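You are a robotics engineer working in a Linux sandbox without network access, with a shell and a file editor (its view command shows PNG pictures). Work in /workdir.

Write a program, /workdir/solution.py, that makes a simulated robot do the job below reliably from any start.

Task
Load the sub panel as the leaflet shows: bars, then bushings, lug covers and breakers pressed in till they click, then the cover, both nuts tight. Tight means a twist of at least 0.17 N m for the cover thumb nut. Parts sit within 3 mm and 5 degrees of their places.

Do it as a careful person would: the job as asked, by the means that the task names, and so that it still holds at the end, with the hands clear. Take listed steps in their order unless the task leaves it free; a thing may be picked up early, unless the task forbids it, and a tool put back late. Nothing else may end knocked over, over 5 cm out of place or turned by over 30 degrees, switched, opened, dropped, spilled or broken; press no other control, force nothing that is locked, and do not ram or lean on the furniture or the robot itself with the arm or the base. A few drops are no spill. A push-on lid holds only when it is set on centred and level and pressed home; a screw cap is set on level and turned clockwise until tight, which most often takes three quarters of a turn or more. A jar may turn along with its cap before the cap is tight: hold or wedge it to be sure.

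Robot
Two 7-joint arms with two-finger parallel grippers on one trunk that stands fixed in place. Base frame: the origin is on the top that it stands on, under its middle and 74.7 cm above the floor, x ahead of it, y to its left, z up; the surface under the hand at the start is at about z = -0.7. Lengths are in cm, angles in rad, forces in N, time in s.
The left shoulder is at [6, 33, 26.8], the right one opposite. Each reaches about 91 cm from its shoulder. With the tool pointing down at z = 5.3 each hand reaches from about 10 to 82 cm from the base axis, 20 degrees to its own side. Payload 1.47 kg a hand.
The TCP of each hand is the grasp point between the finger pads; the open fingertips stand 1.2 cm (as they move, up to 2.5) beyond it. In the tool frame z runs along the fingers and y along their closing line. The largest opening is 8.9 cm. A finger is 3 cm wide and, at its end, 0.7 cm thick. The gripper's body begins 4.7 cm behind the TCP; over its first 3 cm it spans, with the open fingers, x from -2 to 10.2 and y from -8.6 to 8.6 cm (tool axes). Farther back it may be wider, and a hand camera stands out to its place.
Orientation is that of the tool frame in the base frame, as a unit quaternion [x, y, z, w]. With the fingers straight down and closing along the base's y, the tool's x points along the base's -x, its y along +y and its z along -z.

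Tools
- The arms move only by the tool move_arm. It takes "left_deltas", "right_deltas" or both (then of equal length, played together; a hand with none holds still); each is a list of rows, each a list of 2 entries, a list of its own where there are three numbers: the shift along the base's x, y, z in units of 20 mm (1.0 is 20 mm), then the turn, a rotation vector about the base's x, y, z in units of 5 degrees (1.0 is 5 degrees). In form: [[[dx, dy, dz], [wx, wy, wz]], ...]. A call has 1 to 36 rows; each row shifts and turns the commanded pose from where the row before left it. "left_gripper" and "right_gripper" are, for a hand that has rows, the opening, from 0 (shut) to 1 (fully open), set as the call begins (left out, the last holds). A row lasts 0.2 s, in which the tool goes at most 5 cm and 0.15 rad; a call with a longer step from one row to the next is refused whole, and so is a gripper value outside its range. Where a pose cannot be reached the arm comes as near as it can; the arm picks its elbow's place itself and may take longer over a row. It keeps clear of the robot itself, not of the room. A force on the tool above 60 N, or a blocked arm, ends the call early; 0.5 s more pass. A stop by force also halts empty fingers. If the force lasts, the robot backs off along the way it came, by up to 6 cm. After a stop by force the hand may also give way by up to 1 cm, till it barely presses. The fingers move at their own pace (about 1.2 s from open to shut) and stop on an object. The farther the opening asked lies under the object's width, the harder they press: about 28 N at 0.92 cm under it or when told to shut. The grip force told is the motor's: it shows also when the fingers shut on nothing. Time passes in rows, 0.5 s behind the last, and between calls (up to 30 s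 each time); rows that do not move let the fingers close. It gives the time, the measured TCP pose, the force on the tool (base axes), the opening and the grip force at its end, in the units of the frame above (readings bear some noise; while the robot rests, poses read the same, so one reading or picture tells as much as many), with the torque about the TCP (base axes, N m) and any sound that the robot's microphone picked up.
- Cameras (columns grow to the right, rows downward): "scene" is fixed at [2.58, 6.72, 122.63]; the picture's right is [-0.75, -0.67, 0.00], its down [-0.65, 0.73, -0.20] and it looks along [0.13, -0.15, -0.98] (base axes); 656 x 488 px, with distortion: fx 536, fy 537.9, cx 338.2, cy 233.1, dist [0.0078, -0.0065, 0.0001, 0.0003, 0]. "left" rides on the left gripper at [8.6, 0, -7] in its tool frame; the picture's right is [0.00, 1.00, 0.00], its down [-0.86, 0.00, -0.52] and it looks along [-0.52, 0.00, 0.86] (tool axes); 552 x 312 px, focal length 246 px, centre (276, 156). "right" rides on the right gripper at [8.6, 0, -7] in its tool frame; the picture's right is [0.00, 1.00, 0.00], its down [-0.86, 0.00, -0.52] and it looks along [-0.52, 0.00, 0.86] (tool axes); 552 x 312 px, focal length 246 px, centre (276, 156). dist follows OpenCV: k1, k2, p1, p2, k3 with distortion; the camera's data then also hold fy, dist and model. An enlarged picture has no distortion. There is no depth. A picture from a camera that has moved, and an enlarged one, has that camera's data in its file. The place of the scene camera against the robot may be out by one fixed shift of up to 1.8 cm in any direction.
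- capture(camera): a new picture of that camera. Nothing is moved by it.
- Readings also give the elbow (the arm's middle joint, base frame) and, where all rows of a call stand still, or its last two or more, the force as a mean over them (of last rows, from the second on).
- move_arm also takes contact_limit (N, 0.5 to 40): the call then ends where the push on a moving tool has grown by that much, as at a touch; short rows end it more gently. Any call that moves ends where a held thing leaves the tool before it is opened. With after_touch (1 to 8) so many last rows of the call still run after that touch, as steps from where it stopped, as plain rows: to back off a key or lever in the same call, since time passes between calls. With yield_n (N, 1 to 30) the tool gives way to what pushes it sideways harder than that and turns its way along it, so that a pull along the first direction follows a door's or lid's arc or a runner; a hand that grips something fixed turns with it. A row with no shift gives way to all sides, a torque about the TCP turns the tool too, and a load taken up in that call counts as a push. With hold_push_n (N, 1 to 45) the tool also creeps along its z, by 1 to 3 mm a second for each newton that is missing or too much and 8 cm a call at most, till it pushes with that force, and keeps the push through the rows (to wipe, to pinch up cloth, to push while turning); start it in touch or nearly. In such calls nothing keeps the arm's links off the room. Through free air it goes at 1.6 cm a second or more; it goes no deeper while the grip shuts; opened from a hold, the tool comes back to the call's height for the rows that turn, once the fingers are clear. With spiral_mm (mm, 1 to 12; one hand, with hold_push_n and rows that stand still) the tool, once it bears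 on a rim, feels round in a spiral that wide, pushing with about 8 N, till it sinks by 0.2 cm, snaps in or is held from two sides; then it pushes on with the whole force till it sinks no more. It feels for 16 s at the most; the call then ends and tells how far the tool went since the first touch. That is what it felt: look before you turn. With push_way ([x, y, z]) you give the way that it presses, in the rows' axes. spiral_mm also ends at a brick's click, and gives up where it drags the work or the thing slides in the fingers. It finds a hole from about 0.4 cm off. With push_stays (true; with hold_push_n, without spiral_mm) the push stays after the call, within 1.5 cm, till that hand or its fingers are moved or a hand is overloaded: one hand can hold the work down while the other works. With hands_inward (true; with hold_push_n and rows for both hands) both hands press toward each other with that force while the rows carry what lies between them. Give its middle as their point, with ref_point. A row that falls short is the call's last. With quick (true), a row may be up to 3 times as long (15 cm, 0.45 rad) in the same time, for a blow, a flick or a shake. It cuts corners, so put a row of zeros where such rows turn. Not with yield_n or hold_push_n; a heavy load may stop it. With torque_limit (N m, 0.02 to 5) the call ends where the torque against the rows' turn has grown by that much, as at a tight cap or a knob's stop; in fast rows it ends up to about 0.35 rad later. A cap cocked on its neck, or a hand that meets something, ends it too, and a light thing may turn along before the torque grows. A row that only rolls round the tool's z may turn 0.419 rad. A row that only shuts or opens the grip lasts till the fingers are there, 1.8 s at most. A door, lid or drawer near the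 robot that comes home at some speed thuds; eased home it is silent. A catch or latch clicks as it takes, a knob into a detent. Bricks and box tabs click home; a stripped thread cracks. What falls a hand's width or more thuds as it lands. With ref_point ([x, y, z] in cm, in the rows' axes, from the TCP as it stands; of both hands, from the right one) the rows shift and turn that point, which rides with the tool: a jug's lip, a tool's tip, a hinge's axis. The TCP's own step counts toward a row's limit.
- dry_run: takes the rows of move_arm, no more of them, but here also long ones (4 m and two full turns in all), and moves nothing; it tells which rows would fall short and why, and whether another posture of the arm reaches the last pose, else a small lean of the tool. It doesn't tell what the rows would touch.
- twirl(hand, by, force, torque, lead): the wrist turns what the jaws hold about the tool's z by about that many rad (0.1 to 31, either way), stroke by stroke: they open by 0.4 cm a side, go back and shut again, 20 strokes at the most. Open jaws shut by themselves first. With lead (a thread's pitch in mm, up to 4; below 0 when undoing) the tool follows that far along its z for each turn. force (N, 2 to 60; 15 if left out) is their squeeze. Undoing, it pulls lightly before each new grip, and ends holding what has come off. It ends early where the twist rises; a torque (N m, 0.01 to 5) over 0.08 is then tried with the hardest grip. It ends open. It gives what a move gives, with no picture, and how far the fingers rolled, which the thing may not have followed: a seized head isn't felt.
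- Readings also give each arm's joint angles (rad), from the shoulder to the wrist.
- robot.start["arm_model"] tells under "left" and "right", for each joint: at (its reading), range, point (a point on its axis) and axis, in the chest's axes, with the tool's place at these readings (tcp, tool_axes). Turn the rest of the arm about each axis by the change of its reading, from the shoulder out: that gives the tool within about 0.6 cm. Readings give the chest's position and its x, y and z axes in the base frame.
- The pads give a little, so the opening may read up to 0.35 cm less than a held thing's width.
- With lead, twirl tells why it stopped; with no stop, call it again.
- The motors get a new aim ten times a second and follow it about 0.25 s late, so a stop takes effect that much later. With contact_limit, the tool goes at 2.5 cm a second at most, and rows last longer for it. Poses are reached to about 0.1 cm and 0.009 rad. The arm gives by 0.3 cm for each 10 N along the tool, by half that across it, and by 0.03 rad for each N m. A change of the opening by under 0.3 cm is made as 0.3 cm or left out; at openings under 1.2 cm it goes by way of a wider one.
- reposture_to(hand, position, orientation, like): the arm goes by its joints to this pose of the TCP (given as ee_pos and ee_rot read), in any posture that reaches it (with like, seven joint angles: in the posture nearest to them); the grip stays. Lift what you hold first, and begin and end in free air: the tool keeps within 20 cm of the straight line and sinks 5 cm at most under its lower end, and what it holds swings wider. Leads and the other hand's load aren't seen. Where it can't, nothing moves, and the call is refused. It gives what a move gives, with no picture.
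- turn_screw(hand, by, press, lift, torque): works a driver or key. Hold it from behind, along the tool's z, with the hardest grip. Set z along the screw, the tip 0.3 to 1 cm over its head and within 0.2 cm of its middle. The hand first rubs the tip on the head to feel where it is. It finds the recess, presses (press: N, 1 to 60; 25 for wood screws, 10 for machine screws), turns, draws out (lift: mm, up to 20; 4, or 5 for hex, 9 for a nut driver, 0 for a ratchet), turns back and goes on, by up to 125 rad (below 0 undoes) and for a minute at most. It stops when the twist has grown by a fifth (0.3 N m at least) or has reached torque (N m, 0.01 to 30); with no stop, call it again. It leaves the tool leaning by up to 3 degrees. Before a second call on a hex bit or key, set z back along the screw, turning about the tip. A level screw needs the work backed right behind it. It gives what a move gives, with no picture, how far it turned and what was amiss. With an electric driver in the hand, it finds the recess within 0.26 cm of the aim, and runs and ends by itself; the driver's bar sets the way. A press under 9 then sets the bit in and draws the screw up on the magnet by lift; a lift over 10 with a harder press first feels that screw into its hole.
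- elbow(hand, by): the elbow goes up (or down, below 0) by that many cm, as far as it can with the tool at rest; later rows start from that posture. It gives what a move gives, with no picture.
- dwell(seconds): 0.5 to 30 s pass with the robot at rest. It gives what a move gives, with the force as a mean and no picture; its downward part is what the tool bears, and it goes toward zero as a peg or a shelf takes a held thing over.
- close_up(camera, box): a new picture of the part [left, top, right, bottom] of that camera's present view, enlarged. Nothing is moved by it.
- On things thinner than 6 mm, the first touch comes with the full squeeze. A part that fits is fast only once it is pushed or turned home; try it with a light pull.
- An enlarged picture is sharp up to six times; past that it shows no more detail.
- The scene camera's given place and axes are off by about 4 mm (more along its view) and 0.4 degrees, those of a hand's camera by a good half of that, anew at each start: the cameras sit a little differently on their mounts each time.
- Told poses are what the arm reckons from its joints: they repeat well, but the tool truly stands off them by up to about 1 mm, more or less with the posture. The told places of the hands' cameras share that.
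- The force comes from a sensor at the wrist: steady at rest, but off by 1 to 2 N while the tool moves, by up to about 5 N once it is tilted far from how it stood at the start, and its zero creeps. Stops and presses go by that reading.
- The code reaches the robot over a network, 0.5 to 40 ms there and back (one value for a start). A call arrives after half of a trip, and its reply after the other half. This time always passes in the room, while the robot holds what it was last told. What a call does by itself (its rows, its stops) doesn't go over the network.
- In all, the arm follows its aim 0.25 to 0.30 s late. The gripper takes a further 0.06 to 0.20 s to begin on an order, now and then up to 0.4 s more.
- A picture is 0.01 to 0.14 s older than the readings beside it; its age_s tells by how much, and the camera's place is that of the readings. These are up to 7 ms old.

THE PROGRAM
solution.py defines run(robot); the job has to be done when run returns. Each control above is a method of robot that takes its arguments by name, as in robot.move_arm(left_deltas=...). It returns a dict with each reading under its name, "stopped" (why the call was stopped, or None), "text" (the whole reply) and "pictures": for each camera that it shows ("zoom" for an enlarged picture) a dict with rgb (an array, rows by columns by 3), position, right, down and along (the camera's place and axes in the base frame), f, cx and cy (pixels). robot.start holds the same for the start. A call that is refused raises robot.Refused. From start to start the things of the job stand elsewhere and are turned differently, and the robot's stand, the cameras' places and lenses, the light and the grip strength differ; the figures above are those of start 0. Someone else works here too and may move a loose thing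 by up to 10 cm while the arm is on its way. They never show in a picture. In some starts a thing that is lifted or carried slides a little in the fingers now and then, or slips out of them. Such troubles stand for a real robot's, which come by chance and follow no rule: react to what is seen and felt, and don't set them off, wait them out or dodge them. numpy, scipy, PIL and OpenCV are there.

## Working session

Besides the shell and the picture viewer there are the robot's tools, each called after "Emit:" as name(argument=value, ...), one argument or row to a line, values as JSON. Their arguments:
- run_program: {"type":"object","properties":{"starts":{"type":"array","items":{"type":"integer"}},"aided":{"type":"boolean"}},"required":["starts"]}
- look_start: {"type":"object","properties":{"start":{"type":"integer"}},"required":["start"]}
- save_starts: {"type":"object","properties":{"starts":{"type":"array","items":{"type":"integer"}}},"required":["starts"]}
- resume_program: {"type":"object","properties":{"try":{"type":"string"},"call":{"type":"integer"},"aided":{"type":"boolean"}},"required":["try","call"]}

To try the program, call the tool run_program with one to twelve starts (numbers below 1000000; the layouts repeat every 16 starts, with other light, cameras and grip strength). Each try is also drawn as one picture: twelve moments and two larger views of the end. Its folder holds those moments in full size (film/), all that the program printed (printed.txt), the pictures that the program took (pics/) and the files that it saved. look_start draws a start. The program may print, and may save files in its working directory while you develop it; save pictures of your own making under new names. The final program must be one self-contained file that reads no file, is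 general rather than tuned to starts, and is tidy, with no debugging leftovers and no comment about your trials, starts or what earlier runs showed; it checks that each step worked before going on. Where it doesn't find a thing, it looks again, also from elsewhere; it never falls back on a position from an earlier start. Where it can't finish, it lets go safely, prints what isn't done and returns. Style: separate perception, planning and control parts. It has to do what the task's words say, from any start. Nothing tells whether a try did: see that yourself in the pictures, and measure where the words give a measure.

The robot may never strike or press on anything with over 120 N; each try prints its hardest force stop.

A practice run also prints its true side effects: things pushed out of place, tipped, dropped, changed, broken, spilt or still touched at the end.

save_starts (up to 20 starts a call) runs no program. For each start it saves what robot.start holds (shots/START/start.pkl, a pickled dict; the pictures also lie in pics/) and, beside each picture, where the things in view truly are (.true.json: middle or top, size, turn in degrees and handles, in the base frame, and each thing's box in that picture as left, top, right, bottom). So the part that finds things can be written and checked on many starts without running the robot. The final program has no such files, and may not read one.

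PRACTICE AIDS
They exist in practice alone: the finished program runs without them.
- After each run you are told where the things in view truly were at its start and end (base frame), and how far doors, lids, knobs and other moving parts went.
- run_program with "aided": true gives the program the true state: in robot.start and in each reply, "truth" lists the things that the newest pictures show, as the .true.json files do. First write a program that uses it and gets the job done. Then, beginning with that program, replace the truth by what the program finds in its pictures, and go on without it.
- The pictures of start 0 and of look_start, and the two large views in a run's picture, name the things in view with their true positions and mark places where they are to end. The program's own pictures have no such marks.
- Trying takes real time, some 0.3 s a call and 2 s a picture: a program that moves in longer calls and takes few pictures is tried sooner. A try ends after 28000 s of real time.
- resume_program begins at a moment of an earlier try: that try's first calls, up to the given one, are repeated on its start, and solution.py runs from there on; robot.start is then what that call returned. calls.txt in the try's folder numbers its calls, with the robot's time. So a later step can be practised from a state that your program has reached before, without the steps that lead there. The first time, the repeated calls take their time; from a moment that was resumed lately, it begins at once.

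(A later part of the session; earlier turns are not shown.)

Emit:
run_program(
  starts=[16],
  aided=true,
)

```text
start 16: the program ran to its end; ended at 21 s after 108 calls; force stops 0; side effects: none; picture: runs/041_start16/film.png
truly, at the start (base frame, cm): silver neutral bar middle [40.3, -51.8, 0.1], turned -90.0 degrees; copper ground bar middle [44.2, -18.8, 0.1], turned -120.0 degrees; gray panel cover middle [46.5, 40.3, 2.0], turned 97.0 degrees; black double breaker middle [17.4, -26.0, 1.8], turned -105.0 degrees; black single breaker middle [34.5, -36.9, 0.6], turned 126.0 degrees; gray double breaker middle [43.7, 1.6, 1.8], turned -25.0 degrees; white single breaker middle [32.6, -49.4, 0.6], turned 158.0 degrees; black single breaker middle [56.9, -32.6, 0.6], turned -87.0 degrees; black cable bushing middle [15.5, 16.5, 0.5], turned -164.0 degrees; yellow lug cover middle [26.6, 14.6, 0.4], turned -109.0 degrees; cover thumb nut middle [34.6, 14.2, 0.1], turned -70.0 degrees; black cable bushing middle [15.1, -5.7, 0.5], turned -180.0 degrees; yellow lug cover middle [39.8, 16.9, 0.4], turned 157.0 degrees; cover thumb nut middle [25.5, 20.1, 0.1], turned -80.0 degrees; leaflet middle [63.5, -1.4, 12.6], turned -90.0 degrees
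truly, at the end (base frame, cm): silver neutral bar middle [40.3, -51.8, 0.1], turned -90.0 degrees; copper ground bar middle [44.2, -18.8, 0.1], turned -120.0 degrees; gray panel cover middle [46.5, 40.3, 2.0], turned 97.0 degrees; black double breaker middle [17.4, -26.0, 1.8], turned -105.0 degrees; gray single breaker middle [11.5, -45.5, 0.6], turned 102.0 degrees; black single breaker middle [34.5, -36.9, 0.6], turned 126.0 degrees; gray double breaker middle [43.7, 1.6, 1.8], turned -25.0 degrees; white single breaker middle [32.6, -49.4, 0.6], turned 158.0 degrees; black single breaker middle [56.9, -32.6, 0.6], turned -87.0 degrees; black cable bushing middle [15.5, 16.5, 0.5], turned -164.0 degrees; yellow lug cover middle [26.6, 14.6, 0.4], turned -109.0 degrees; cover thumb nut middle [34.6, 14.2, 0.1], turned -70.0 degrees; black cable bushing middle [15.1, -5.7, 0.5], turned -180.0 degrees; yellow lug cover middle [39.8, 16.9, 0.4], turned 157.0 degrees; cover thumb nut middle [25.5, 20.1, 0.1], turned -80.0 degrees; panel cover rest middle [40.5, 35.5, 0.0], turned -78.0 degrees
none 1 20
none 1 45
{'stopped': None, 'text': 'left hand would fall short: row 15, 16, 17, 18, 19, 20, 21, 22, 23, 24, 25, 26, 27, 28, 29, 30, 31, 32, 33, 34, 35 (row 15: joint 4, 7 at its end (1 is at the shoulder); short by 0.6 cm and 0.0 rad; no clear posture reaches the last pose from here)', 'left hand would fall short': 'row 15, 16, 17, 18, 19, 20, 21, 22, 23, 24, 25, 26, 27, 28, 29, 30, 31, 32, 33, 34, 35 (row 15: joint 4, 7 at its end (1 is at the shoulder); short by 0.6 cm and 0.0 rad; no clear posture reaches the last pose from here)'}
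```

```bash
cd /workdir && ls && wc -l src/* && cat dev/mk.sh dev/z1.py dev/ed.py dev/lg.py
```

```text
__pycache__
data
dev
mont.py
pics
runs
shots
solution.py
src
start0
   250 src/a_geometry.py
   247 src/b_models.py
   303 src/c1_vision.py
   253 src/c2_table.py
   100 src/c9_scene.py
   248 src/d_motion.py
   317 src/e_grasp.py
   223 src/f_control.py
   215 src/g_skills.py
   133 src/h_job.py
  2289 total
#!/bin/bash
cd /workdir
if [ -n "$1" ]; then cat src/[a-z]*.py dev/harness.py "$@" > solution.py; else cat src/[a-z]*.py > solution.py; fi
python3 -m pyflakes solution.py 2>/dev/null || python3 -m py_compile solution.py
JOB=[None]; LINES=[]; T0=time.time(); _print=print
def tr(*a):
    LINES.append(' '.join(str(x) for x in a)); open('trace.txt','w').write('\n'.join(LINES)+'\n')
def print(*a,**k):
    flush(); tr('**',*a,'c%d s%d'%(CALLS[0],len(SHOTS))); _print(*a,**k)
def f(v,n=2): return '['+' '.join('%.*f'%(n,x) for x in np.ravel(v))+']'
def wrap(owner,name,after,before=None):
    g=globals() if owner is None else None
    fn=g[name] if g else getattr(owner,name)
    def w(*a,**k):
        c=before(*a,**k) if before else None
        r=fn(*a,**k)
        if after: after(r,c,*a,**k)
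        return r
    if g: g[name]=w
    else: setattr(owner,name,w)
LASTFIT=[None]
def _fit(r,c,*a,**k): LASTFIT[0]=r
wrap(None,'fit',_fit)
def _fih(r,c,kind,pose,view,bl):
    a,b=inverse(view.tool)@pose,inverse(view.tool)@r[0]
    tr('  inhand',f(b[:3,3]-a[:3,3]),f(np.degrees(gap(a,b)[3:]),1),'%.2f'%r[1],'s%d'%view.number); SHOTS[view.number]['fits']=[(kind.name,r[0])]; SHOTS[view.number]['prior']=pose
wrap(None,'find_in_hand',_fih)
def _meas(r,c,sk,hand,part,held,goal):
    P=r[1]@inverse(goal)@sk.scene.panel; SHOTS[-1]['fits']=[(part.kind.name,hand.pose@r[0]),('panel',P)]; LINES[-1]+=' panel '+f(gap(goal,r[1])[:3]@hand.pose[:3,:3])+' %.2f'%LASTFIT[0][1]
wrap(Skills,'measure',_meas)
def _rec0(kind,pose,view,bl): SHOTS[view.number]['fits']=[(kind.name,pose)]; SHOTS[view.number]['prior']=pose
def _recog(r,c,kind,pose,view,bl):
    SHOTS[view.number]['fits']=[(r[0].name,r[1])]; g=gap(pose,r[1]); tr('  seen',f(g[:3]),f(np.degrees(g[3:]),0),'s%d'%view.number,'' if r[0] is kind else 'AS '+r[0].name)
wrap(None,'recognise',_recog,_rec0)
def _pin(r,c,kind,pose,views,bl):
    SHOTS[-1]['fits']=[(kind.name,r)]; LINES[-1]+=' '+f(gap(pose,r)[:3])+'%.2f'%LASTFIT[0][1]
wrap(None,'pinpoint',_pin)
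def _shows(r,c,kind,pose,view,bl):
    flush(); SHOTS[-1]['fits']=[(kind.name,LASTFIT[0][0])]; SHOTS[-1]['prior']=pose; m=(pose@kind.middle)[:3,3]
    tr('  shows',r,f(gap(pose,LASTFIT[0][0])[:3]),'%.2f'%LASTFIT[0][1],'s%d'%view.number,[(f(np.array(t['centre'])-m,1),t.get('tilt')) for t in TRUTH[0] if length(np.array(t['centre'])-m)<1.5])
wrap(None,'shows_at',_shows)
GOAL=[np.eye(4)]; BUF=[]
def _fw0(hand,goal,lead): GOAL[0]=goal; BUF.clear()
def flush(*a,**k):
    if BUF: tr('   ',' '.join(BUF)[:900]); BUF.clear()
wrap(Hand,'find_way_in',lambda *a:BUF.append('|'),_fw0)
def _bear(r,c,hand,push,idle):
    d=gap(GOAL[0],hand.pose)[:3]; BUF.append('%.2f/%.0f%s%s'%(d[2],r[2],'(%.0f)'%length(r[:2]) if length(r[:2])>4 else '','!' if hand.rig.clicks>c else ''))
wrap(Hand,'bear',_bear,lambda hand,*a:hand.rig.clicks)
def _feel(r,c,hand,goal,limit=6,pace=0):
    if limit==3.0:
        d=gap(GOAL[0],hand.pose)[:3]; BUF.append('[%.2f,%.2f>%.2f]'%(*d[:2]@GOAL[0][:2,:2],d[2]))
wrap(Hand,'feel',_feel)
TRUTH=[[]]
def _tr(r,c,rig,tool,**k):
    if 'truth' in r: TRUTH[0]=r['truth']
    if tool=='twirl': BUF.append('twirl:%s/%s'%(r.get('fingers rolled'),(r['stopped'] or 'None')[:28]))
    for l in r['text'].splitlines():
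        if l.startswith('heard') and 'snap' not in l: flush(); tr('  ',l,'c%d'%CALLS[0])
wrap(Rig,'call',_tr)
def _pic(r,c,*a): SHOTS[-1]['truth']=TRUTH[0]
wrap(Hand,'picture',_pic)
def _perf0(sk,m,seat):
    flush(); t=m.take.pose@m.grip.tool; pickle.dump(state(JOB[0]),open('ck_%d.pkl'%CALLS[0],'wb'))
    tr(m.part.kind.name,m.hand.name,'SEAT' if m.seats else 'to '+f(m.leave.pose[:2,3],0)+'up%.0f'%m.leave.pose[2,2],'from',f(m.part.middle,1),'up%.1f'%m.part.pose[2,2],'w%.1f tilt%.0f cost%.0f'%(m.grip.width,np.degrees(np.arccos(-t[2,2].clip(-1,1))),m.cost),'c%d t%.0f'%(CALLS[0],time.time()-T0))
wrap(Skills,'perform',flush,_perf0)
def _sp(r,c,hand):
    d=gap(GOAL[0],hand.pose)[:3]; BUF.append('spiral[%.2f,%.2f>%.2f]'%(*d[:2]@GOAL[0][:2,:2],d[2]))
wrap(Hand,'spiral',_sp)
wrap(Skills,'press_home',None,lambda *a:BUF.append('FINGERTIP'))
wrap(Hand,'screw_down',lambda r,c,hand,goal,*w:BUF.append('screwed %s strokes %d z%.2f'%(r,(CALLS[0]-c)//4,hand.height-goal[2,3])),lambda *a:CALLS[0])
def _rv0(S,views,area):
    if S.top is not None: pickle.dump(dict(state(JOB[0]),views=[v.number for v in views],area=vars(area)),open('rv_%d.pkl'%CALLS[0],'wb'))
    return list(S.parts)
def _rv(r,c,S,views,area):
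    tr('  review',f(area.poses[0,:2,3],0),'c%d t%.0f'%(CALLS[0],time.time()-T0),'gone',[p.kind.name for p in c if p not in S.parts],'new',[p.kind.name+f(p.middle,1)+'up%.1f'%p.pose[2,2] for p in S.parts if p not in c] if c else '','missing',[k.name for k in S.missing()],'strays',len(S.strays.poses))
wrap(Scene,'review',_rv,_rv0)
def _ji(r,c,job,robot): JOB[0]=job; START[0]=START[0] or robot.start
wrap(Job,'__init__',_ji)
def _srch(job,place): tr('  search',f(place,1))
wrap(Job,'search',None,_srch)
_run=run
def run(robot):
    try:
        _run(robot); job=JOB[0]; P=job.scene.panel
        for h in job.hands:
            q=job.planner.viewpoint(h,P[:3,3]+(0,0,38),P[:3,3]+(0,0,9)) if P is not None else None
            if q is not None: job.skills.go(h,q); cv2.imwrite('end.png',h.focus(CASE.at(P),2).rgb[...,::-1]); job.stand_back(); break
    finally: flush(); tr('end c%d t%.0f sim%.0f'%(CALLS[0],time.time()-T0,JOB[0].rig.reading['time'])); finish()
def resume(robot,ck):
    job=begin(robot,ck); to_do=list(SEATS)[sum(p.seated for p in job.scene.parts):]
    try:
        while to_do: job.install(to_do[0]); to_do.pop(0)
        print('done')
    except Trouble as e: print('FAILED',e)
    finally: flush(); finish()
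    job.stand_back()
def sub(p,a,b):
    import glob
    p=p if '/' in p else glob.glob('/workdir/src/'+p+'*')[0]
    s=open(p).read(); assert s.count(a)==1,(p,a,s.count(a)); open(p,'w').write(s.replace(a,b))
def between(p,a,z,b):
    """replace from the start of a up to (not including) z"""
    import glob
    p=p if '/' in p else glob.glob('/workdir/src/'+p+'*')[0]
    s=open(p).read(); assert s.count(a)==1,(p,a,s.count(a)); i=s.index(a); j=s.index(z,i+1) if z else len(s); open(p,'w').write(s[:i]+b+s[j:])
import sys,re,glob
t=open(glob.glob(f'/workdir/runs/{sys.argv[1]}*/log.txt')[0]).read(); h=sys.argv[2]; a,b=int(sys.argv[3]),int(sys.argv[4])
for blk in re.split(r'\n(?=\d+ [a-z_]+ \{)',t):
    n=int(blk.split()[0])
    if a<=n<=b:
        g=lambda k:(re.search(h+'_'+k+r': (.*)',blk) or [0,''])[1].replace(' ','')
        head=blk.split('\n')[0]; head=re.sub(r"'(position|like|orientation|box)': \[.*?\],? ?",'',head).replace("'",'')
        print(head[:60],g('ee_pos'),'F',g('wrist_force'),'T',g('wrist_torque'),g('opening'),g('grip_force'),*[l[:90] for l in blk.split('\n') if 'heard' in l or l.startswith('stopped')])
```

```bash
cd /workdir && cat src/a_geometry.py src/b_models.py
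```

```text
"""Load the sub panel: bars, bushings, lug covers, breakers, cover and nuts.

The file has five parts: geometry and models, perception, planning, control,
and the job itself. Lengths are in cm, forces in N, poses are 4 x 4 matrices
in the base frame unless a name or comment says otherwise.
"""
import heapq
import itertools
from dataclasses import dataclass, field, replace
from functools import cached_property, lru_cache

import cv2
import numpy as np
from scipy import ndimage
from scipy.spatial import ConvexHull
from scipy.spatial.transform import Rotation

RANDOM = np.random.default_rng(0)


class Trouble(Exception):
    """A step did not work out; the caller may try it another way."""


class Refusal(Trouble):
    """The robot would not take a call; nothing has moved."""


class Lost(Trouble):
    """The part in question is not where it was thought to be."""


class Stuck(Trouble):
    """No way to go on was found."""


# =============================================================================
# Geometry
# =============================================================================

def shift(x=0.0, y=0.0, z=0.0):
    pose = np.eye(4)
    pose[:3, 3] = x, y, z
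    return pose


def twist(step):
    """The pose of a shift step[:3] and a rotation vector step[3:]."""
    pose = shift(*step[:3])
    pose[:3, :3] = Rotation.from_rotvec(step[3:]).as_matrix()
    return pose


def turn(axis, degrees):
    step = np.zeros(6)
    step[3 + "xyz".index(axis)] = np.radians(degrees)
    return twist(step)


def inverse(pose):
    return np.linalg.inv(pose)


def moved(pose, points):
    """Points (n, 3) carried by one pose, or by each of a stack of poses."""
    return points @ np.swapaxes(pose[..., :3, :3], -1, -2) + pose[..., None, :3, 3]


def gap(start, end):
    """Shift and rotation vector, in base axes, from one pose to another."""
    spin = end[..., :3, :3] @ np.swapaxes(start[..., :3, :3], -1, -2)
    return np.concatenate([end[..., :3, 3] - start[..., :3, 3],
                           Rotation.from_matrix(spin).as_rotvec()], axis=-1)


def nudged(pose, step):
    """The pose after a shift and a turn about its own origin, in base axes."""
    return shift(*pose[:3, 3]) @ twist(step) @ shift(*-pose[:3, 3]) @ pose


def raised(pose, height):
    return shift(z=height) @ pose


def heading(pose):
    """Direction of the pose's x axis on the table, in degrees."""
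    return np.degrees(np.arctan2(pose[1, 0], pose[0, 0]))


def length(vectors):
    return np.linalg.norm(vectors, axis=-1)


def spread(half, spacing):
    """Evenly spaced values from -half to half, both ends included."""
    return np.linspace(-half, half, int(np.ceil(2 * half / spacing)) + 1)


class Shape:
    """A set of boxes and cylinders. One without height is a flat mark."""

    def __init__(self, poses=(), halves=(), rounds=()):
        self.poses = np.reshape(poses, (-1, 4, 4))
        self.halves = np.reshape(halves, (-1, 3)).astype(float)
        self.rounds = np.array(rounds, bool).reshape(-1)

    def __add__(self, other):
        return Shape(np.concatenate([self.poses, other.poses]),
                     np.concatenate([self.halves, other.halves]),
                     np.concatenate([self.rounds, other.rounds]))

    def __getitem__(self, index):
        return Shape(self.poses[index], self.halves[index], self.rounds[index])

    def at(self, pose):
        return Shape(pose @ self.poses, self.halves, self.rounds)

    def grown(self, margin):
        solid = self.halves[:, 2] > 0
        return Shape(self.poses[solid], self.halves[solid] + margin, self.rounds[solid])

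    def near(self, point, reach):
        """Only the solids that may come within reach of a point."""
        local = np.einsum("ki,kij->kj", point - self.poses[:, :3, 3], self.poses[:, :3, :3])
        return self[length(np.maximum(np.abs(local) - self.halves, 0)) < reach]

    def cut(self, height):
        """The solids that reach through a height, drawn out far above and below it."""
        rise = np.abs(self.poses[:, 2, :3])
        through = np.abs(self.poses[:, 2, 3] - height) < (rise * self.halves).sum(1)
        upright = rise[:, 2] > 0.9
        return Shape(self.poses[through], (self.halves + 50 * (rise > 0.9))[through],
                     (self.rounds & upright)[through])

    def solids(self):
        for pose, half, is_round in zip(self.poses, self.halves, self.rounds):
            if half[2] > 0:
                yield pose, half, is_round

    def distance(self, points, reach=10.0):
        """Signed distance of each point from the solids, at most reach."""
        flat = points.reshape(-1, 3).astype(np.float32).T.copy()
        nearest = np.full(flat.shape[1], reach, np.float32)
        for pose, half, is_round in self.solids():
            bound = np.abs(pose[:3, :3]) @ half + reach
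            close = np.flatnonzero((np.abs(flat[0] - np.float32(pose[0, 3])) < bound[0])
                                   & (np.abs(flat[1] - np.float32(pose[1, 3])) < bound[1])
                                   & (np.abs(flat[2] - np.float32(pose[2, 3])) < bound[2]))
            local = pose[:3, :3].T @ (flat[:, close] - pose[:3, 3:])
            over = np.abs(local) - half[:, None]
            if is_round:
                over = np.stack([np.hypot(local[0], local[1]) - half[0], over[2]])
            outside = np.sqrt((np.maximum(over, 0) ** 2).sum(0))
            nearest[close] = np.minimum(nearest[close], outside + np.minimum(over.max(0), 0))
        return nearest.reshape(points.shape[:-1])

    def hides(self, eye, points):
        """Whether a solid lies between the eye and each point."""
        hidden = np.zeros(len(points), bool)
        for pose, half, is_round in self.solids():
            origin = (eye - pose[:3, 3]) @ pose[:3, :3]
            rays = ((points - eye) @ pose[:3, :3]).T + 1e-9
            near = (-np.sign(rays) * half[:, None] - origin[:, None]) / rays
            far = (np.sign(rays) * half[:, None] - origin[:, None]) / rays
            enter, leave = np.maximum(near.max(0), 0), np.minimum(far.min(0), 1)
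            if is_round:
                square = rays[0] ** 2 + rays[1] ** 2
                middle = -(origin[:2] @ rays[:2]) / square
                root = middle ** 2 - (origin[:2] @ origin[:2] - half[0] ** 2) / square
                root = np.sqrt(np.maximum(root, 0))
                enter, leave = np.maximum(enter, middle - root), np.minimum(leave, middle + root)
            hidden |= enter < leave
        return hidden

    def skin(self, spacing):
        """Points all over the surfaces of the solids."""
        parts = []
        for pose, half, is_round in self.solids():
            grid = np.stack(np.meshgrid(*[spread(h, spacing) for h in half]), -1).reshape(-1, 3)
            grid = grid[(np.abs(grid) > half - 1e-6).any(1)]
            if is_round:
                grid[:, :2] *= np.minimum(1, half[0] / (length(grid[:, :2]) + 1e-9))[:, None]
            parts.append(moved(pose, grid))
        return np.concatenate(parts)

    def outline(self, eye, spacing):
        """Points and directions of the edges that show to the eye."""
        points, tangents = [], []
        for pose, half, is_round in zip(self.poses, self.halves, self.rounds):
            edges = cylinder_edges if is_round else box_edges
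            for spots, tangent in edges(half, (eye - pose[:3, 3]) @ pose[:3, :3], spacing):
                points.append(moved(pose, spots))
                tangents.append(np.broadcast_to(tangent, spots.shape) @ pose[:3, :3].T)
        if not points:
            return np.zeros((0, 3)), np.zeros((0, 3))
        points, tangents = np.concatenate(points), np.concatenate(tangents)
        free = ~self.grown(-0.02).hides(eye, points)
        return points[free], tangents[free]


def stations(half, spacing):
    """Places along an edge that keep clear of its ends."""
    count = max(1, int(round(2 * half / spacing)))
    return (np.arange(count) + 0.5 - count / 2) * 2 * max(half - 0.1, half / 2) / count


def box_edges(half, eye, spacing):
    for axis in range(3):
        first, second = (axis + 1) % 3, (axis + 2) % 3
        for signs in itertools.product((-1, 1), repeat=2):
            corner = np.zeros(3)
            corner[[first, second]] = np.array(signs)
            if half[2] == 0:
                shows = corner[2] > 0 and eye[2] > 0
            else:
                shows = (corner * eye > half)[[first, second]].any()
            if shows and half[axis] > 0.2:
                tangent = np.eye(3)[axis]
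                yield corner * half + stations(half[axis], spacing)[:, None] * tangent, tangent


def cylinder_edges(half, eye, spacing):
    radius, up = half[0], np.array([0.0, 0.0, 1.0])
    angles = np.linspace(0, 2 * np.pi, max(8, int(2 * np.pi * radius / spacing)), endpoint=False)
    out = np.stack([np.cos(angles), np.sin(angles), 0 * angles], 1)
    for sign in (1, -1) if half[2] else (1,):
        shows = (sign * eye[2] > half[2]) | ((out @ eye > radius) & (half[2] > 0))
        yield out[shows] * radius + sign * half[2] * up, np.cross(up, out[shows])
    away = np.hypot(eye[0], eye[1])
    if half[2] > 0.2 and away > 2 * radius:
        for sign in (1, -1):
            angle = np.arctan2(eye[1], eye[0]) + sign * np.arccos(radius / away)
            foot = radius * np.array([np.cos(angle), np.sin(angle), 0])
            yield foot + stations(half[2], spacing)[:, None] * up, up


def box(x, y, z):
    """A box from a (low, high) pair, or from a half width, along each axis."""
    ends = np.array([sorted(a) if np.ndim(a) else (-a, a) for a in (x, y, z)], float)
    return Shape(shift(*ends.mean(1)), (ends[:, 1] - ends[:, 0]) / 2, [False])


def cylinder(x, y, diameter, z):
    return Shape(shift(x, y, np.mean(z)), [diameter / 2, diameter / 2, (z[1] - z[0]) / 2], [True])


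def union(shapes):
    return sum(shapes, Shape())


# =============================================================================
# Models: the panel, its parts and the robot
# =============================================================================
# The panel's frame lies on the table under its middle. Its x runs along the
# row of breakers, away from the lugs; its y points to the neutral bar.

FLOOR, PAN, RIM = 2.1, 4.5, 8.9
PITCH = 2.54
PIN_X, PIN_Y, POST_TOP = 5.5, 6.3, 4.5
HOLE_X, HOLE_Y = 12.6, 3.0
LUG_X, LUG_Y, LUG_FOOT = -12.78, 2.6, 3.9
STUDS, STUD_TOP = ((-13.6, 7.1), (13.6, -7.1)), 10.6
COVER_THICK, KNOB_Y = 0.25, 5.0
SHOULDER, FACE = 4.19, 5.58
LABEL_Y = (-0.61, 1.21)
# The row of breakers: each label, its middle in pitches and its poles.
WAYS = (("60 A", -3.0, 2), ("20 A", -1.5, 1), ("15 A", -0.5, 1),
        ("30 A", 1.0, 2), ("GFI", 2.5, 1), ("15 A", 3.5, 1))

LABELS = union(box((x * PITCH - n * PITCH / 2 + 0.19, x * PITCH + n * PITCH / 2 - 0.19),
                   LABEL_Y, (PAN, PAN)) for _, x, n in WAYS)
CASE = union([box(15.25, (8.5 * s, 8.75 * s), (FLOOR - 0.2, RIM)) for s in (-1, 1)]
             + [box((15.0 * s, 15.25 * s), 8.75, (FLOOR - 0.2, RIM)) for s in (-1, 1)]
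             + [box(15.0, 8.5, (FLOOR - 0.2, FLOOR))])
BATTENS = union(box((6.7 * s, 10.3 * s), 10.5, (0, FLOOR - 0.2)) for s in (-1, 1))
INSIDE = union(
    [box(10.35, 3.9, (FLOOR, PAN)), box((-13.55, -10.35), 3.9, (FLOOR, LUG_FOOT))]
    + [box(10.35, (3.9 * s, 4.15 * s), (FLOOR, 5.3)) for s in (-1, 1)]
    + [box((x * PITCH - 0.07, x * PITCH + 0.07), (2.03, 3.25), (PAN, 5.6))
       for x in np.arange(-3.5, 4)]
    + [cylinder(PIN_X * a, PIN_Y * b, d, z) for a in (-1, 1) for b in (-1, 1)
       for d, z in ((1.4, (FLOOR, POST_TOP)), (0.5, (POST_TOP, 5.7)))]
    + [box((LUG_X - 0.7, LUG_X + 0.7), (LUG_Y * s - 0.7, LUG_Y * s + 0.7), (LUG_FOOT, 5.3))
       for s in (-1, 1)]
    + [cylinder(HOLE_X, HOLE_Y * s, 2.2, (FLOOR, FLOOR)) for s in (-1, 1)]
    + [cylinder(x, y, d, z) for x, y in STUDS
       for d, z in ((1.4, (FLOOR, RIM)), (0.6, (RIM, STUD_TOP)))])
PANEL = CASE + INSIDE + LABELS

# The leaflet's frame lies under the middle of its front edge, x pointing behind it.
LEAFLET_FACE = box((0, 29.7), 21.0, (-0.2, 0)).at(turn("y", -62))
LEAFLET = LEAFLET_FACE + box((7, 19.5), 16.0, (0, 12)) + box((0.5, 19.5), 21.0, (0, 1))


# How paints show: hue in degrees, saturation, and the log of their lightness against the table.
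PAINTS = {"black": (0, 0, -0.8), "grey": (0, 0, 0.2), "white": (0, 0, 0.65),
          "steel": (35, 0.1, 0.2), "copper": (21, 0.68, 0.1), "yellow": (43, 0.84, 0.55),
          "red": (4, 0.74, -0.2), "orange": (21, 0.73, 0.2), "blue": (222, 0.65, -0.15),
          "green": (128, 0.44, -0.5)}


@dataclass(frozen=True, eq=False)
class Kind:
    """A kind of part. Its frame lies under its middle when it stands as it will in the panel."""

    name: str
    shape: Shape
    paints: tuple   # the colours of its first solids
    rests: tuple    # the turns from upright into each outline that it can show on the table
    twins: tuple    # the turns about its middle that change that outline little
    folds: int      # how many ways round it fits its place; 0 if any way does
    faces: tuple    # boxes and cylinders that the fingers may take across their y
    holds: tuple    # places (x, y, z) for the fingertips that leave it free to go into the panel
    leans: tuple = (0,)     # and the angles by which the fingers may lean there

    @cached_property
    def corners(self):
        points = self.shape.skin(0.5)
        return points[ConvexHull(points).vertices]

    @cached_property
    def middle(self):
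        return shift(*(self.corners.min(0) + self.corners.max(0)) / 2)

    @cached_property
    def size(self):
        return round(float(self.shape.halves[0].prod() * self.shape.halves[0, 1]), 1)

    def lying(self, attitude):
        """Its pose in that attitude with its middle over the origin and its lowest point at 0."""
        pose = attitude @ inverse(self.middle)
        return raised(pose, -moved(pose, self.corners)[:, 2].min())

    @cached_property
    def spins(self):
        """The turns about its z that make no difference to it."""
        return np.array([turn("z", a) for a in range(0, 360, 360 // (self.folds or 36))])

    @cached_property
    def attitudes(self):
        """One turn from upright for each face that it can lie on."""
        turns = [rest @ twin for rest in self.rests for twin in self.twins]
        return list({tuple(np.round(t[2, :3]).astype(int)): t for t in turns[::-1]}.values())

    def is_usual(self, pose):
        """Whether it lies as such parts mostly do: in its first rest, or the mirror of it."""
        return pose[2, 2] > -0.5 and abs(pose[2, :3] @ self.rests[0][2, :3]) > 0.9

    def nearest_spin(self, pose, like):
        """Of the poses that make no difference to it, the one most like another."""
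        step = 360 / (self.folds or 36000)
        return pose @ turn("z", step * round(heading(inverse(pose) @ like) / step))

    def lookalikes(self, pose):
        return [pose @ self.middle @ twin @ inverse(self.middle) for twin in self.twins]


SAME, QUARTER = np.eye(4), turn("z", 90)
ON_SIDE, ON_END, OVER = turn("y", 90), turn("x", 90), turn("x", 180)


def breaker(name, poles, body, toggle, extra=Shape()):
    """The slot that takes the stab is at the +y end; the toggle is nearer the other."""
    side = poles * PITCH / 2 - 0.05
    block, crown = box(side, 3.79, (0, SHOULDER)), box(side - 0.02, 2.18, (SHOULDER, FACE))
    marks = union(box((x - 0.15, x + 0.15), (-3.79, -1.7), (0, 0)).at(OVER)
                  + cylinder(x, -3.08, 0.69, (SHOULDER, SHOULDER)) for x in spread(side - 1.22, 3.0))
    shape = block + box(side - 0.68, (-1.16, -0.33), (FACE, 6.55)) + crown + marks + extra
    faces = (crown, block, box(3.79, side, (0, SHOULDER)).at(QUARTER),
             box(side, (0, FACE), (-2.18, -0.8)).at(ON_END))
    return Kind(name, shape, (body, toggle), (ON_SIDE, SAME, ON_END), (SAME, turn("z", 180)), 1,
                faces, ((max(0.0, 1.7 - side), 0, SHOULDER + 0.15),))


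def bar(name, metal):
    block = box(7.0, 0.55, (0, 1.6))
    holes = union(cylinder(PIN_X * s, 0, 0.6, (0.8, 0.8)) for s in (-1, 1))
    slots = union(box((x - 0.25, x + 0.25), 0.05, (1.6, 1.6)) for x in range(-4, 5))
    return Kind(name, block + slots + (holes + holes.at(OVER)).at(shift(z=0.8)), (metal,), (SAME, ON_END), (SAME, OVER), 2,
                (block, box(7.0, (0, 1.6), 0.55).at(ON_END)), tuple((x, 0, 0.7) for x in (0, -2, 2)))


NEUTRAL_BAR, GROUND_BAR = bar("neutral bar", "grey"), bar("ground bar", "copper")
BREAKERS = {"60 A": breaker("60 A breaker", 2, "black", "red"),
            "30 A": breaker("30 A breaker", 2, "grey", "green"),
            "20 A": breaker("20 A breaker", 1, "grey", "orange"),
            "15 A": breaker("15 A breaker", 1, "black", "blue"),
            "GFI": breaker("GFI breaker", 1, "white", "black", box(0.45, (0.13, 0.69), (FACE, 5.75)))}
HEAD, DISC = cylinder(0, 0, 2.9, (0.8, 2.2)), cylinder(0, 0, 2.64, (0.35, 1.5))
BUSHING = Kind("bushing", union(
    [HEAD, cylinder(0, 0, 2.1, (0, 0.8)), cylinder(0, 0, 2.6, (2.3, 2.3)),
     cylinder(0, 0, 1.6, (2.3, 2.3)), cylinder(0, 0, 1.6, (0, 0)).at(OVER)]),
    ("black",), (SAME, ON_SIDE, OVER), (SAME, OVER), 0, (HEAD,), ((0, 0, 1.55),), (0, -10, 10))
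CUBE = box(1.04, 1.04, (0, 2.08))
LUG_COVER = Kind("lug cover", CUBE + box(1.05, 1.05, (1.8, 1.8)) + box(0.75, 0.75, (0, 0)).at(OVER),
                 ("yellow",), (SAME,), (SAME, OVER, *(turn(a, d) for a in "xy" for d in (-90, 90))),
                 4, (CUBE,), ((0, 0, 1.1),), (0, -10, 10))
NUT = Kind("thumb nut", union(
    [DISC, cylinder(0, 0, 1.3, (0, 0.35)), cylinder(0, 0, 0.64, (1.5, 1.5)),
     cylinder(0, 0, 0.64, (0, 0)).at(OVER)]),
    ("steel",), (SAME, ON_SIDE), (SAME, OVER), 0, (DISC,), ((0, 0, 0.5),))
KNOBS = tuple(cylinder(0, KNOB_Y * s, 2.17, (1.4, 2.5)) for s in (-1, 1))
COVER = Kind("cover", union(
    [box(15.55, 9.05, (0, COVER_THICK)), *KNOBS, box(10.2, 2.35, (COVER_THICK, COVER_THICK))]
    + [cylinder(0, KNOB_Y * s, 1.35, (COVER_THICK, 1.4)) for s in (-1, 1)]
    + [cylinder(x, y, 0.82, (COVER_THICK, COVER_THICK)) for x, y in STUDS]),
    ("grey", "black"), (SAME,), (SAME,), 2, KNOBS[:1], ((0, -KNOB_Y, COVER_THICK + 0.1),))


@dataclass(frozen=True, eq=False)
class Seat:
    """A place in the panel for a part."""

    kind: Kind
    pose: np.ndarray    # in the panel's frame
    lead: float         # how far above its place the part first meets the panel
    clicks: bool = False
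    proud: float = 0.0  # how far above its place the gripper still has to be well clear
    thread: float = 0.0  # how far it is screwed down
    aside: float = 0.0  # how far along x it keeps from its neighbour on the way down


# The steps of the leaflet, in their order.
SEATS = (Seat(NEUTRAL_BAR, shift(0, PIN_Y, POST_TOP), 1.2),
         Seat(GROUND_BAR, shift(0, -PIN_Y, POST_TOP), 1.2),
         *(Seat(BUSHING, shift(HOLE_X, y, FLOOR - 0.8), 0.8, True, 0.4) for y in (HOLE_Y, -HOLE_Y)),
         *(Seat(LUG_COVER, shift(LUG_X, y, LUG_FOOT), 1.4, True, 0.3) for y in (LUG_Y, -LUG_Y)),
         *(Seat(BREAKERS[label], shift(x * PITCH, 0, PAN), 1.1, True, aside=0.4)
           for label, x, _ in WAYS),
         Seat(COVER, shift(z=RIM), STUD_TOP - RIM),
         *(Seat(NUT, shift(x, y, RIM + COVER_THICK), STUD_TOP - RIM - COVER_THICK, thread=0.6)
           for x, y in STUDS))
KINDS = tuple(dict.fromkeys(seat.kind for seat in SEATS))

# What belongs to the robot's stand: the camera mast and the arms' base plates.
MAST = (cylinder(0, 0, 11.0, (-2, 9)) + box((-11, 7.5), 3.0, (9, 12))
        + cylinder(0, 0, 5.0, (0, 70)).at(shift(-0.5, 0, 11) @ turn("y", -12))
        + box((-24, 0), 9.0, (70, 92)))
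PLATES = union(box((-4, 13.6), (26.4 * s, 39.6 * s), (-2, 0))
               + cylinder(6, 33 * s, 12.8, (0, 1.2)) for s in (-1, 1))
COLUMNS = union(cylinder(6, 33 * s, 11.0, (0, 32)) for s in (-1, 1))

OPEN = 8.88
CAMERA = np.array([[0, -0.8555, -0.5178, 8.6], [1, 0, 0, 0],
                   [0, -0.5178, 0.8555, -7.0], [0, 0, 0, 1]])
# The pads of the fully open fingers, as the camera sees them.
PADS = union(box(1.47, (4.47 * s, 5.27 * s), (-2.6, 1.15)) for s in (-1, 1))
# Capsules round the right arm standing straight up, from its shoulder: the
# number of joints before the link, two ends and a radius.
LINKS = ((0, (0, 0, -22), (0, 0, -11), 5.0),
         (1, (0, 0, -11), (0, 0, 0), 5.0), (1, (0, 0, 0), (0, 5, 0), 5.2),
         (2, (0, 8.5, 0), (0, 8.5, 11), 5.2), (2, (0, 8.5, 11), (0, 0, 15), 5.0),
         (3, (0, 0, 17), (5, 0, 28.5), 5.0), (3, (5.25, 0, 29.3), (5.25, -4, 29.3), 5.0),
         (4, (5.25, -8.5, 29.3), (-1, -8, 39), 4.6), (4, (-1, -8, 39), (-2.5, 0, 42), 4.6),
         (4, (-2.5, 0, 42), (-2.5, 0, 49), 4.5),
         (5, (-2.5, 0, 49), (-2.5, -6.5, 58), 3.6), (5, (-2.5, -6.5, 58), (-2.5, -6, 63.5), 4.0),
         (6, (-2.5, -4, 63.5), (-2.5, 0, 63.5), 4.6), (6, (-2.5, 0, 63.5), (-10.1, 0, 62), 4.5),
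         (6, (-10.1, 0, 61), (-10.1, 0, 71), 4.3))


def fingertip(opening):
    """How far the fingertips stand beyond the TCP; they swing on 5.5 cm links."""
    return np.sqrt(5.5 ** 2 - (opening / 2 - 0.89) ** 2) - 3.0


def strut(start, end, half_x, half_thick):
    """A box between two (y, z) places of the tool frame."""
    (y, z), along = np.add(start, end) / 2, np.subtract(end, start)
    angle = np.degrees(np.arctan2(along[1], along[0]))
    return box(half_x, length(along) / 2, half_thick).at(shift(0, y, z) @ turn("x", angle))


def fingers_shape(opening):
    y, tip = opening / 2, fingertip(opening)
    elbow = (np.interp(opening, (0, 2.9, 5.3, OPEN), (4.8, 6.1, 7.1, 8.2)),
             np.interp(opening, (0, 2.9, 5.3, OPEN), (-4.0, -4.5, -5.3, -6.8)))
    joint, heel = (y + 1.05, tip - 4.6), (y + 2.9, tip - 6.2)
    finger = (box(1.5, (y, y + 0.75), (tip - 3.9, tip))
              + box(0.85, (y + 0.75, y + 1.25), (tip - 3.9, tip - 1.0))
              + box(1.4, (y + 0.3, y + 1.7), (tip - 5.3, tip - 3.9))
              + strut(joint, heel, 1.3, 0.65) + strut(heel, elbow, 0.7, 0.6)
              + strut(np.add(elbow, (0.1, 0.4)), (3.5, -9.3), 0.7, 0.55)
              + strut(joint, (2.0, -7.6), 1.4, 0.6))
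    return finger + finger.at(turn("z", 180))


HOUSING = (box(2.6, 5.2, (-8.0, -4.7)) + box(3.5, 5.2, (-15.0, -8.0))
           + box((-5.7, -3.3), 1.7, (-11.8, -7.8)))
CAMERA_CASE = box(1.3, 1.3, (-2.7, -0.2)).at(CAMERA) + box((3.5, 8), 0.6, (-12, -8.5))


@lru_cache(maxsize=None)
def gripper_points(opening, spacing=0.8):
    return np.concatenate([fingers_shape(opening).skin(spacing), HOUSING.skin(2 * spacing),
                           CAMERA_CASE.skin(2 * spacing)])
```

```bash
cd /workdir && cat src/d_motion.py
```

```text
# =============================================================================
# Planning: the arms' postures and paths
# =============================================================================

SWEEP = np.array([1, 1, 1, 1, 0.6, 1, 0.4])     # how much each joint's motion counts


class Chain:
    """Kinematics and outline of one arm; every method takes stacks of postures."""

    def __init__(self, start, name):
        model = start["arm_model"][name]
        chest = shift(*start["chest position"])
        chest[:3, :3] = np.transpose(start["chest axes"])
        self.points = moved(chest, np.array(model["point"], float))
        self.axes = np.array(model["axis"]) @ chest[:3, :3].T
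        self.axes /= length(self.axes)[:, None]
        self.limits = np.array(model["range"], float)
        self.shoulder = self.points[0].copy()
        self.side = np.sign(self.shoulder[1])
        tool = shift(*model["tcp"])
        tool[:3, :3] = Rotation.from_matrix(np.transpose(model["tool_axes"])).as_matrix()
        undo = self.frames(-np.array([model["at"]]), reverse=True)[0]
        self.straight_tool = undo[7] @ chest @ tool
        self.points = np.array([moved(undo[k], self.points[k:k + 1])[0] for k in range(7)])
        self.axes = np.array([undo[k, :3, :3] @ self.axes[k] for k in range(7)])
        self._fill_with_balls()

    def _fill_with_balls(self):
        balls = []
        for link, a, b, radius in LINKS:
            for share in np.linspace(0, 1, int(length(np.subtract(b, a)) / 3.5) + 2):
                centre = np.add(a, share * np.subtract(b, a)) * (1, -self.side, 1)
                balls.append((link, *(centre + self.shoulder), radius))
        hand = ([(0, y, z, 4.0) for y in (-2, 2) for z in (-7.5, -12.5)]
                + [(0, y, -6, 2.2) for y in (-6.5, 6.5)] + [(0, y, -1, 2.6) for y in (-4, 0, 4)]
                + [(-4.5, 0, -9.8, 2.6), (9.2, 0, -8.2, 2.2), (5.5, 0, -10.2, 1.6)])
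        for *centre, radius in hand:
            balls.append((7, *moved(self.straight_tool, np.array([centre]))[0], radius))
        balls = np.array(balls)
        self.links, self.centres, self.radii = balls[:, 0].astype(int), balls[:, 1:4], balls[:, 4]
        a, b = self.links[:, None], self.links[None, :]
        self.pairs = np.nonzero(((a <= 1) & (b >= 4)) | ((a <= 3) & (b >= 6))
                                | ((a == 2) & (b == 5)) | ((a == 4) & (b == 7)))

    def frames(self, postures, reverse=False):
        """How each link has moved from its place in the straight arm: (n, 8, 4, 4)."""
        frames = np.tile(np.eye(4), (len(postures), 8, 1, 1))
        for k, (axis, point) in enumerate(zip(self.axes, self.points)):
            cross = np.cross(np.eye(3), axis)
            angle = postures[:, k, None, None]
            step = frames[:, 7].copy()
            step[:, :3, :3] += np.sin(angle) * cross + (1 - np.cos(angle)) * (cross @ cross)
            step[:, :3, 3] = point - step[:, :3, :3] @ point
            if reverse:
                step = frames[:, k] @ step @ inverse(frames[:, k])
            frames[:, k + 1] = step @ frames[:, k] if reverse else frames[:, k] @ step
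        return frames

    def tool(self, postures):
        return self.frames(postures)[:, 7] @ self.straight_tool

    def jacobian(self, frames):
        """Tool motion for each joint, with 20 cm counted like one radian."""
        axes = np.einsum("nkij,kj->nki", frames[:, :7, :3, :3], self.axes)
        points = np.einsum("nkij,kj->nki", frames[:, :7, :3, :3], self.points)
        tcp = (frames[:, 7] @ self.straight_tool)[:, None, :3, 3]
        arms = tcp - points - frames[:, :7, :3, 3]
        return np.concatenate([np.cross(axes, arms) / 20, axes], 2).transpose(0, 2, 1)

    def follow(self, postures, poses, steps=5, frozen=()):
        """The postures that least joint motion leads to, and whether they reach the poses."""
        postures = postures.copy()
        for step in range(steps + 1):
            frames = self.frames(postures)
            error = gap(frames[:, 7] @ self.straight_tool, poses) / (20, 20, 20, 1, 1, 1)
            if step == steps:
                break
            jacobian = self.jacobian(frames)
            jacobian[:, :, list(frozen)] = 0
            damping = (1e-4 + 0.05 * (error ** 2).sum(1))[:, None, None] * np.eye(6)
            back = jacobian.transpose(0, 2, 1)
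            change = back @ np.linalg.solve(jacobian @ back + damping, error[..., None])
            postures += change[..., 0]
        return postures, length(error) < 2e-3

    def postures_for(self, poses):
        """Postures that reach the poses, and the number of the pose that each reaches."""
        swings = np.array([0, -0.5, 0.5, -1.0, 1.0, -1.6, 0, -0.9, 0.9])
        flips = np.array([0, 0, 0, 0, 0, 0, 1, 1, 1])
        owner = np.repeat(np.arange(len(poses)), len(swings))
        swings, flips = np.tile(swings, len(poses)), np.tile(flips, len(poses))
        wrist = poses[owner, :3, 3] - 25 * poses[owner, :3, 2] - self.shoulder
        reach = np.clip(length(wrist), 20, 62)
        seeds = np.zeros((len(owner), 7))
        seeds[:, 0] = -self.side * np.arctan2(wrist[:, 1], wrist[:, 0]) - swings
        seeds[:, 1] = np.interp(reach, (20, 40, 62), (-0.6, 0.1, 1.0))
        seeds[:, 2] = swings
        seeds[:, 3] = np.interp(reach, (20, 40, 62), (2.6, 1.9, 0.8))
        seeds[:, 4] = np.pi * flips
        seeds[:, 5] = np.where(flips, -0.6, 1.0)
        wanted = np.swapaxes(self.tool(seeds)[:, :3, :3], 1, 2) @ poses[owner, :3, :3]
        seeds[:, 6] = -self.side * np.arctan2(wanted[:, 1, 0] - wanted[:, 0, 1],
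                                              wanted[:, 0, 0] + wanted[:, 1, 1])
        postures, good = self.follow(seeds, poses[owner], 14, frozen=[2])
        postures[:, ::2] = (postures[:, ::2] + np.pi) % (2 * np.pi) - np.pi
        good &= self.slack(postures) > 0.08
        return postures[good], owner[good]

    def slack(self, postures):
        """How far the postures stay from the nearest joint stop."""
        return np.minimum(postures - self.limits[:, 0], self.limits[:, 1] - postures).min(-1)

    def balls(self, postures):
        frames = self.frames(postures)[:, self.links]
        return np.einsum("nkij,kj->nki", frames[..., :3, :3], self.centres) + frames[..., :3, 3]

    def self_clearance(self, balls):
        a, b = self.pairs
        balls = balls.astype(np.float32)
        return (length(balls[:, a] - balls[:, b]) - self.radii[a] - self.radii[b]).min(1)

    def awkwardness(self, postures):
        """Low for postures far from the stops, with the elbow up and the tool nimble."""
        frames = self.frames(postures)
        elbow = moved(frames[:, 3], self.points[3:4])[:, 0] - self.shoulder
        jacobian = self.jacobian(frames)
        nimble = np.sqrt(np.abs(np.linalg.eigvalsh(jacobian @ jacobian.transpose(0, 2, 1))[:, 0]))
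        return (12 * np.maximum(0, 0.5 - self.slack(postures)) + 0.1 * (30 - elbow[:, 2])
                + 20 * np.maximum(0, 0.3 - nimble) + 0.3 * np.abs(postures[:, 2])
                + 0.2 * np.abs(postures[:, 4]))


class Space:
    """The room as one arm meets it: things to keep clear of, and the other arm."""

    def __init__(self, chain, obstacles, other_balls, other_radii):
        self.chain, self.obstacles = chain, obstacles
        self.other_balls, self.other_radii = other_balls.astype(np.float32), other_radii

    def _from_other_arm(self, points, radii):
        flat = points.reshape(-1, 3).astype(np.float32)
        square = ((flat ** 2).sum(1)[:, None] + (self.other_balls ** 2).sum(1)
                  - 2 * flat @ self.other_balls.T)
        apart = (np.sqrt(np.maximum(square, 0)) - self.other_radii).min(1)
        return (apart.reshape(points.shape[:2]) - radii).min(1)

    def link_clearance(self, postures):
        """Room round the arm's links; the hand counts only against the robot itself."""
        chain = self.chain
        balls = chain.balls(postures)
        links = (chain.links >= 2) & (chain.links < 7)
        room = (self.obstacles.distance(balls[:, links], 12) - chain.radii[links]).min(1)
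        return np.minimum.reduce([room, chain.self_clearance(balls) + 1.0,
                                  self._from_other_arm(balls, chain.radii) - 1.5])

    def clearance(self, postures, cargo):
        """Room round the whole arm; cargo holds points of hand and load, in the tool frame."""
        points = moved(self.chain.tool(postures), cargo)
        own = self.chain.balls(postures)[:, self.chain.links <= 4]
        tips = points[:, ::7]
        apart = length(tips[:, :, None] - own[:, None]) - self.chain.radii[self.chain.links <= 4]
        return np.minimum.reduce([self.link_clearance(postures), apart.min((1, 2)),
                                  self.obstacles.distance(points, 4).min(1),
                                  self._from_other_arm(points, 0.0) - 1.5])

    def tracks(self, paths, near=None):
        """Ways to lead the tool along paths of poses (n, steps, 4, 4), the best first.

        Each is (cost, number of the path, postures along it).
        """
        postures, owner = self.chain.postures_for(paths[:, -1])
        if not len(owner):
            return []
        track = [postures]
        good = np.ones(len(owner), bool)
        for step in range(paths.shape[1] - 2, -1, -1):
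            postures, reached = self.chain.follow(postures, paths[owner, step])
            good &= reached & (self.chain.slack(postures) > 0.08)
            track.insert(0, postures)
        track, owner = np.stack(track, 1)[good], owner[good]
        if not len(owner):
            return []
        flat = track.reshape(-1, 7)
        room = self.link_clearance(flat).reshape(len(owner), -1).min(1)
        cost = (self.chain.awkwardness(flat).reshape(len(owner), -1).max(1)
                + 0.6 * np.maximum(0, 4.5 - room))
        if near is not None:
            cost += 0.3 * length(track[:, 0] - near)
        return [(cost[k], owner[k], track[k]) for k in np.argsort(cost) if room[k] > 1.0]

    def _stepping_stones(self, start, goal, cargo, margin, scatter):
        between = start + np.linspace(0, 1, 5)[:, None] * (goal - start)
        stones = []
        for height in (5, 12, 22):
            poses = shift(z=height) @ self.chain.tool(between)
            postures, reached = self.chain.follow(between, poses, 10)
            stones.append(postures[reached])
        stones = np.concatenate(stones + [between])
        extra = stones[RANDOM.integers(len(stones), size=120)] + RANDOM.normal(0, scatter, (120, 7))
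        stones = np.concatenate([stones, extra])
        stones = stones[self.chain.slack(stones) > 0.08]
        return stones[self.clearance(stones, cargo) > margin][:70]

    def route(self, start, goal, cargo, margin=2.5):
        """Postures to pass on a clear way from start to goal, the goal included."""
        ends = self.clearance(np.array([start, goal]), cargo)

        def is_clear(a, b):
            count = int(np.abs(b - a).max() / 0.05) + 2
            line = a + np.linspace(0, 1, count)[:, None] * (b - a)
            tcp = self.chain.tool(np.concatenate([line, [start, goal]]))[:, :3, 3]
            need = np.minimum(margin, np.min([ends[k] - 0.3 + 0.1 * length(tcp[:-2] - tcp[k - 2])
                                              for k in (0, 1)], axis=0))
            return bool((self.clearance(line, cargo) > need).all())

        if is_clear(start, goal):
            return [goal]
        for scatter in (0.3, 0.6, 0.9):
            nodes = [start, goal, *self._stepping_stones(start, goal, cargo, margin, scatter)]
            queue, done, checks = [(0.0, 0.0, [0])], set(), 0
            while queue and checks < 250:
                _, spent, path = heapq.heappop(queue)
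                if path[-1] in done:
                    continue
                checks += 1
                if len(path) > 1 and not is_clear(nodes[path[-2]], nodes[path[-1]]):
                    continue
                if path[-1] == 1:
                    return [nodes[k] for k in path[1:]]
                done.add(path[-1])
                for k in set(range(len(nodes))) - done:
                    cost = spent + 0.3 + length(nodes[k] - nodes[path[-1]])
                    guess = cost + 1.5 * length(nodes[k] - goal) + 0.3 * (k != 1)
                    heapq.heappush(queue, (guess, cost, path + [k]))
        raise Trouble("no clear way for the arm")


def looking(eye, target, rolls=range(0, 360, 30)):
    """Tool poses whose camera stands at the eye and looks at the target."""
    along = np.subtract(target, eye) / length(np.subtract(target, eye))
    right = np.cross((1, 0, 0), along)
    camera = shift(*eye)
    camera[:3, :3] = np.transpose([right, np.cross(along, right), along * length(right)])
    camera[:3, :3] /= length(right)
    return np.array([camera @ turn("z", roll) @ inverse(CAMERA) for roll in rolls])
```

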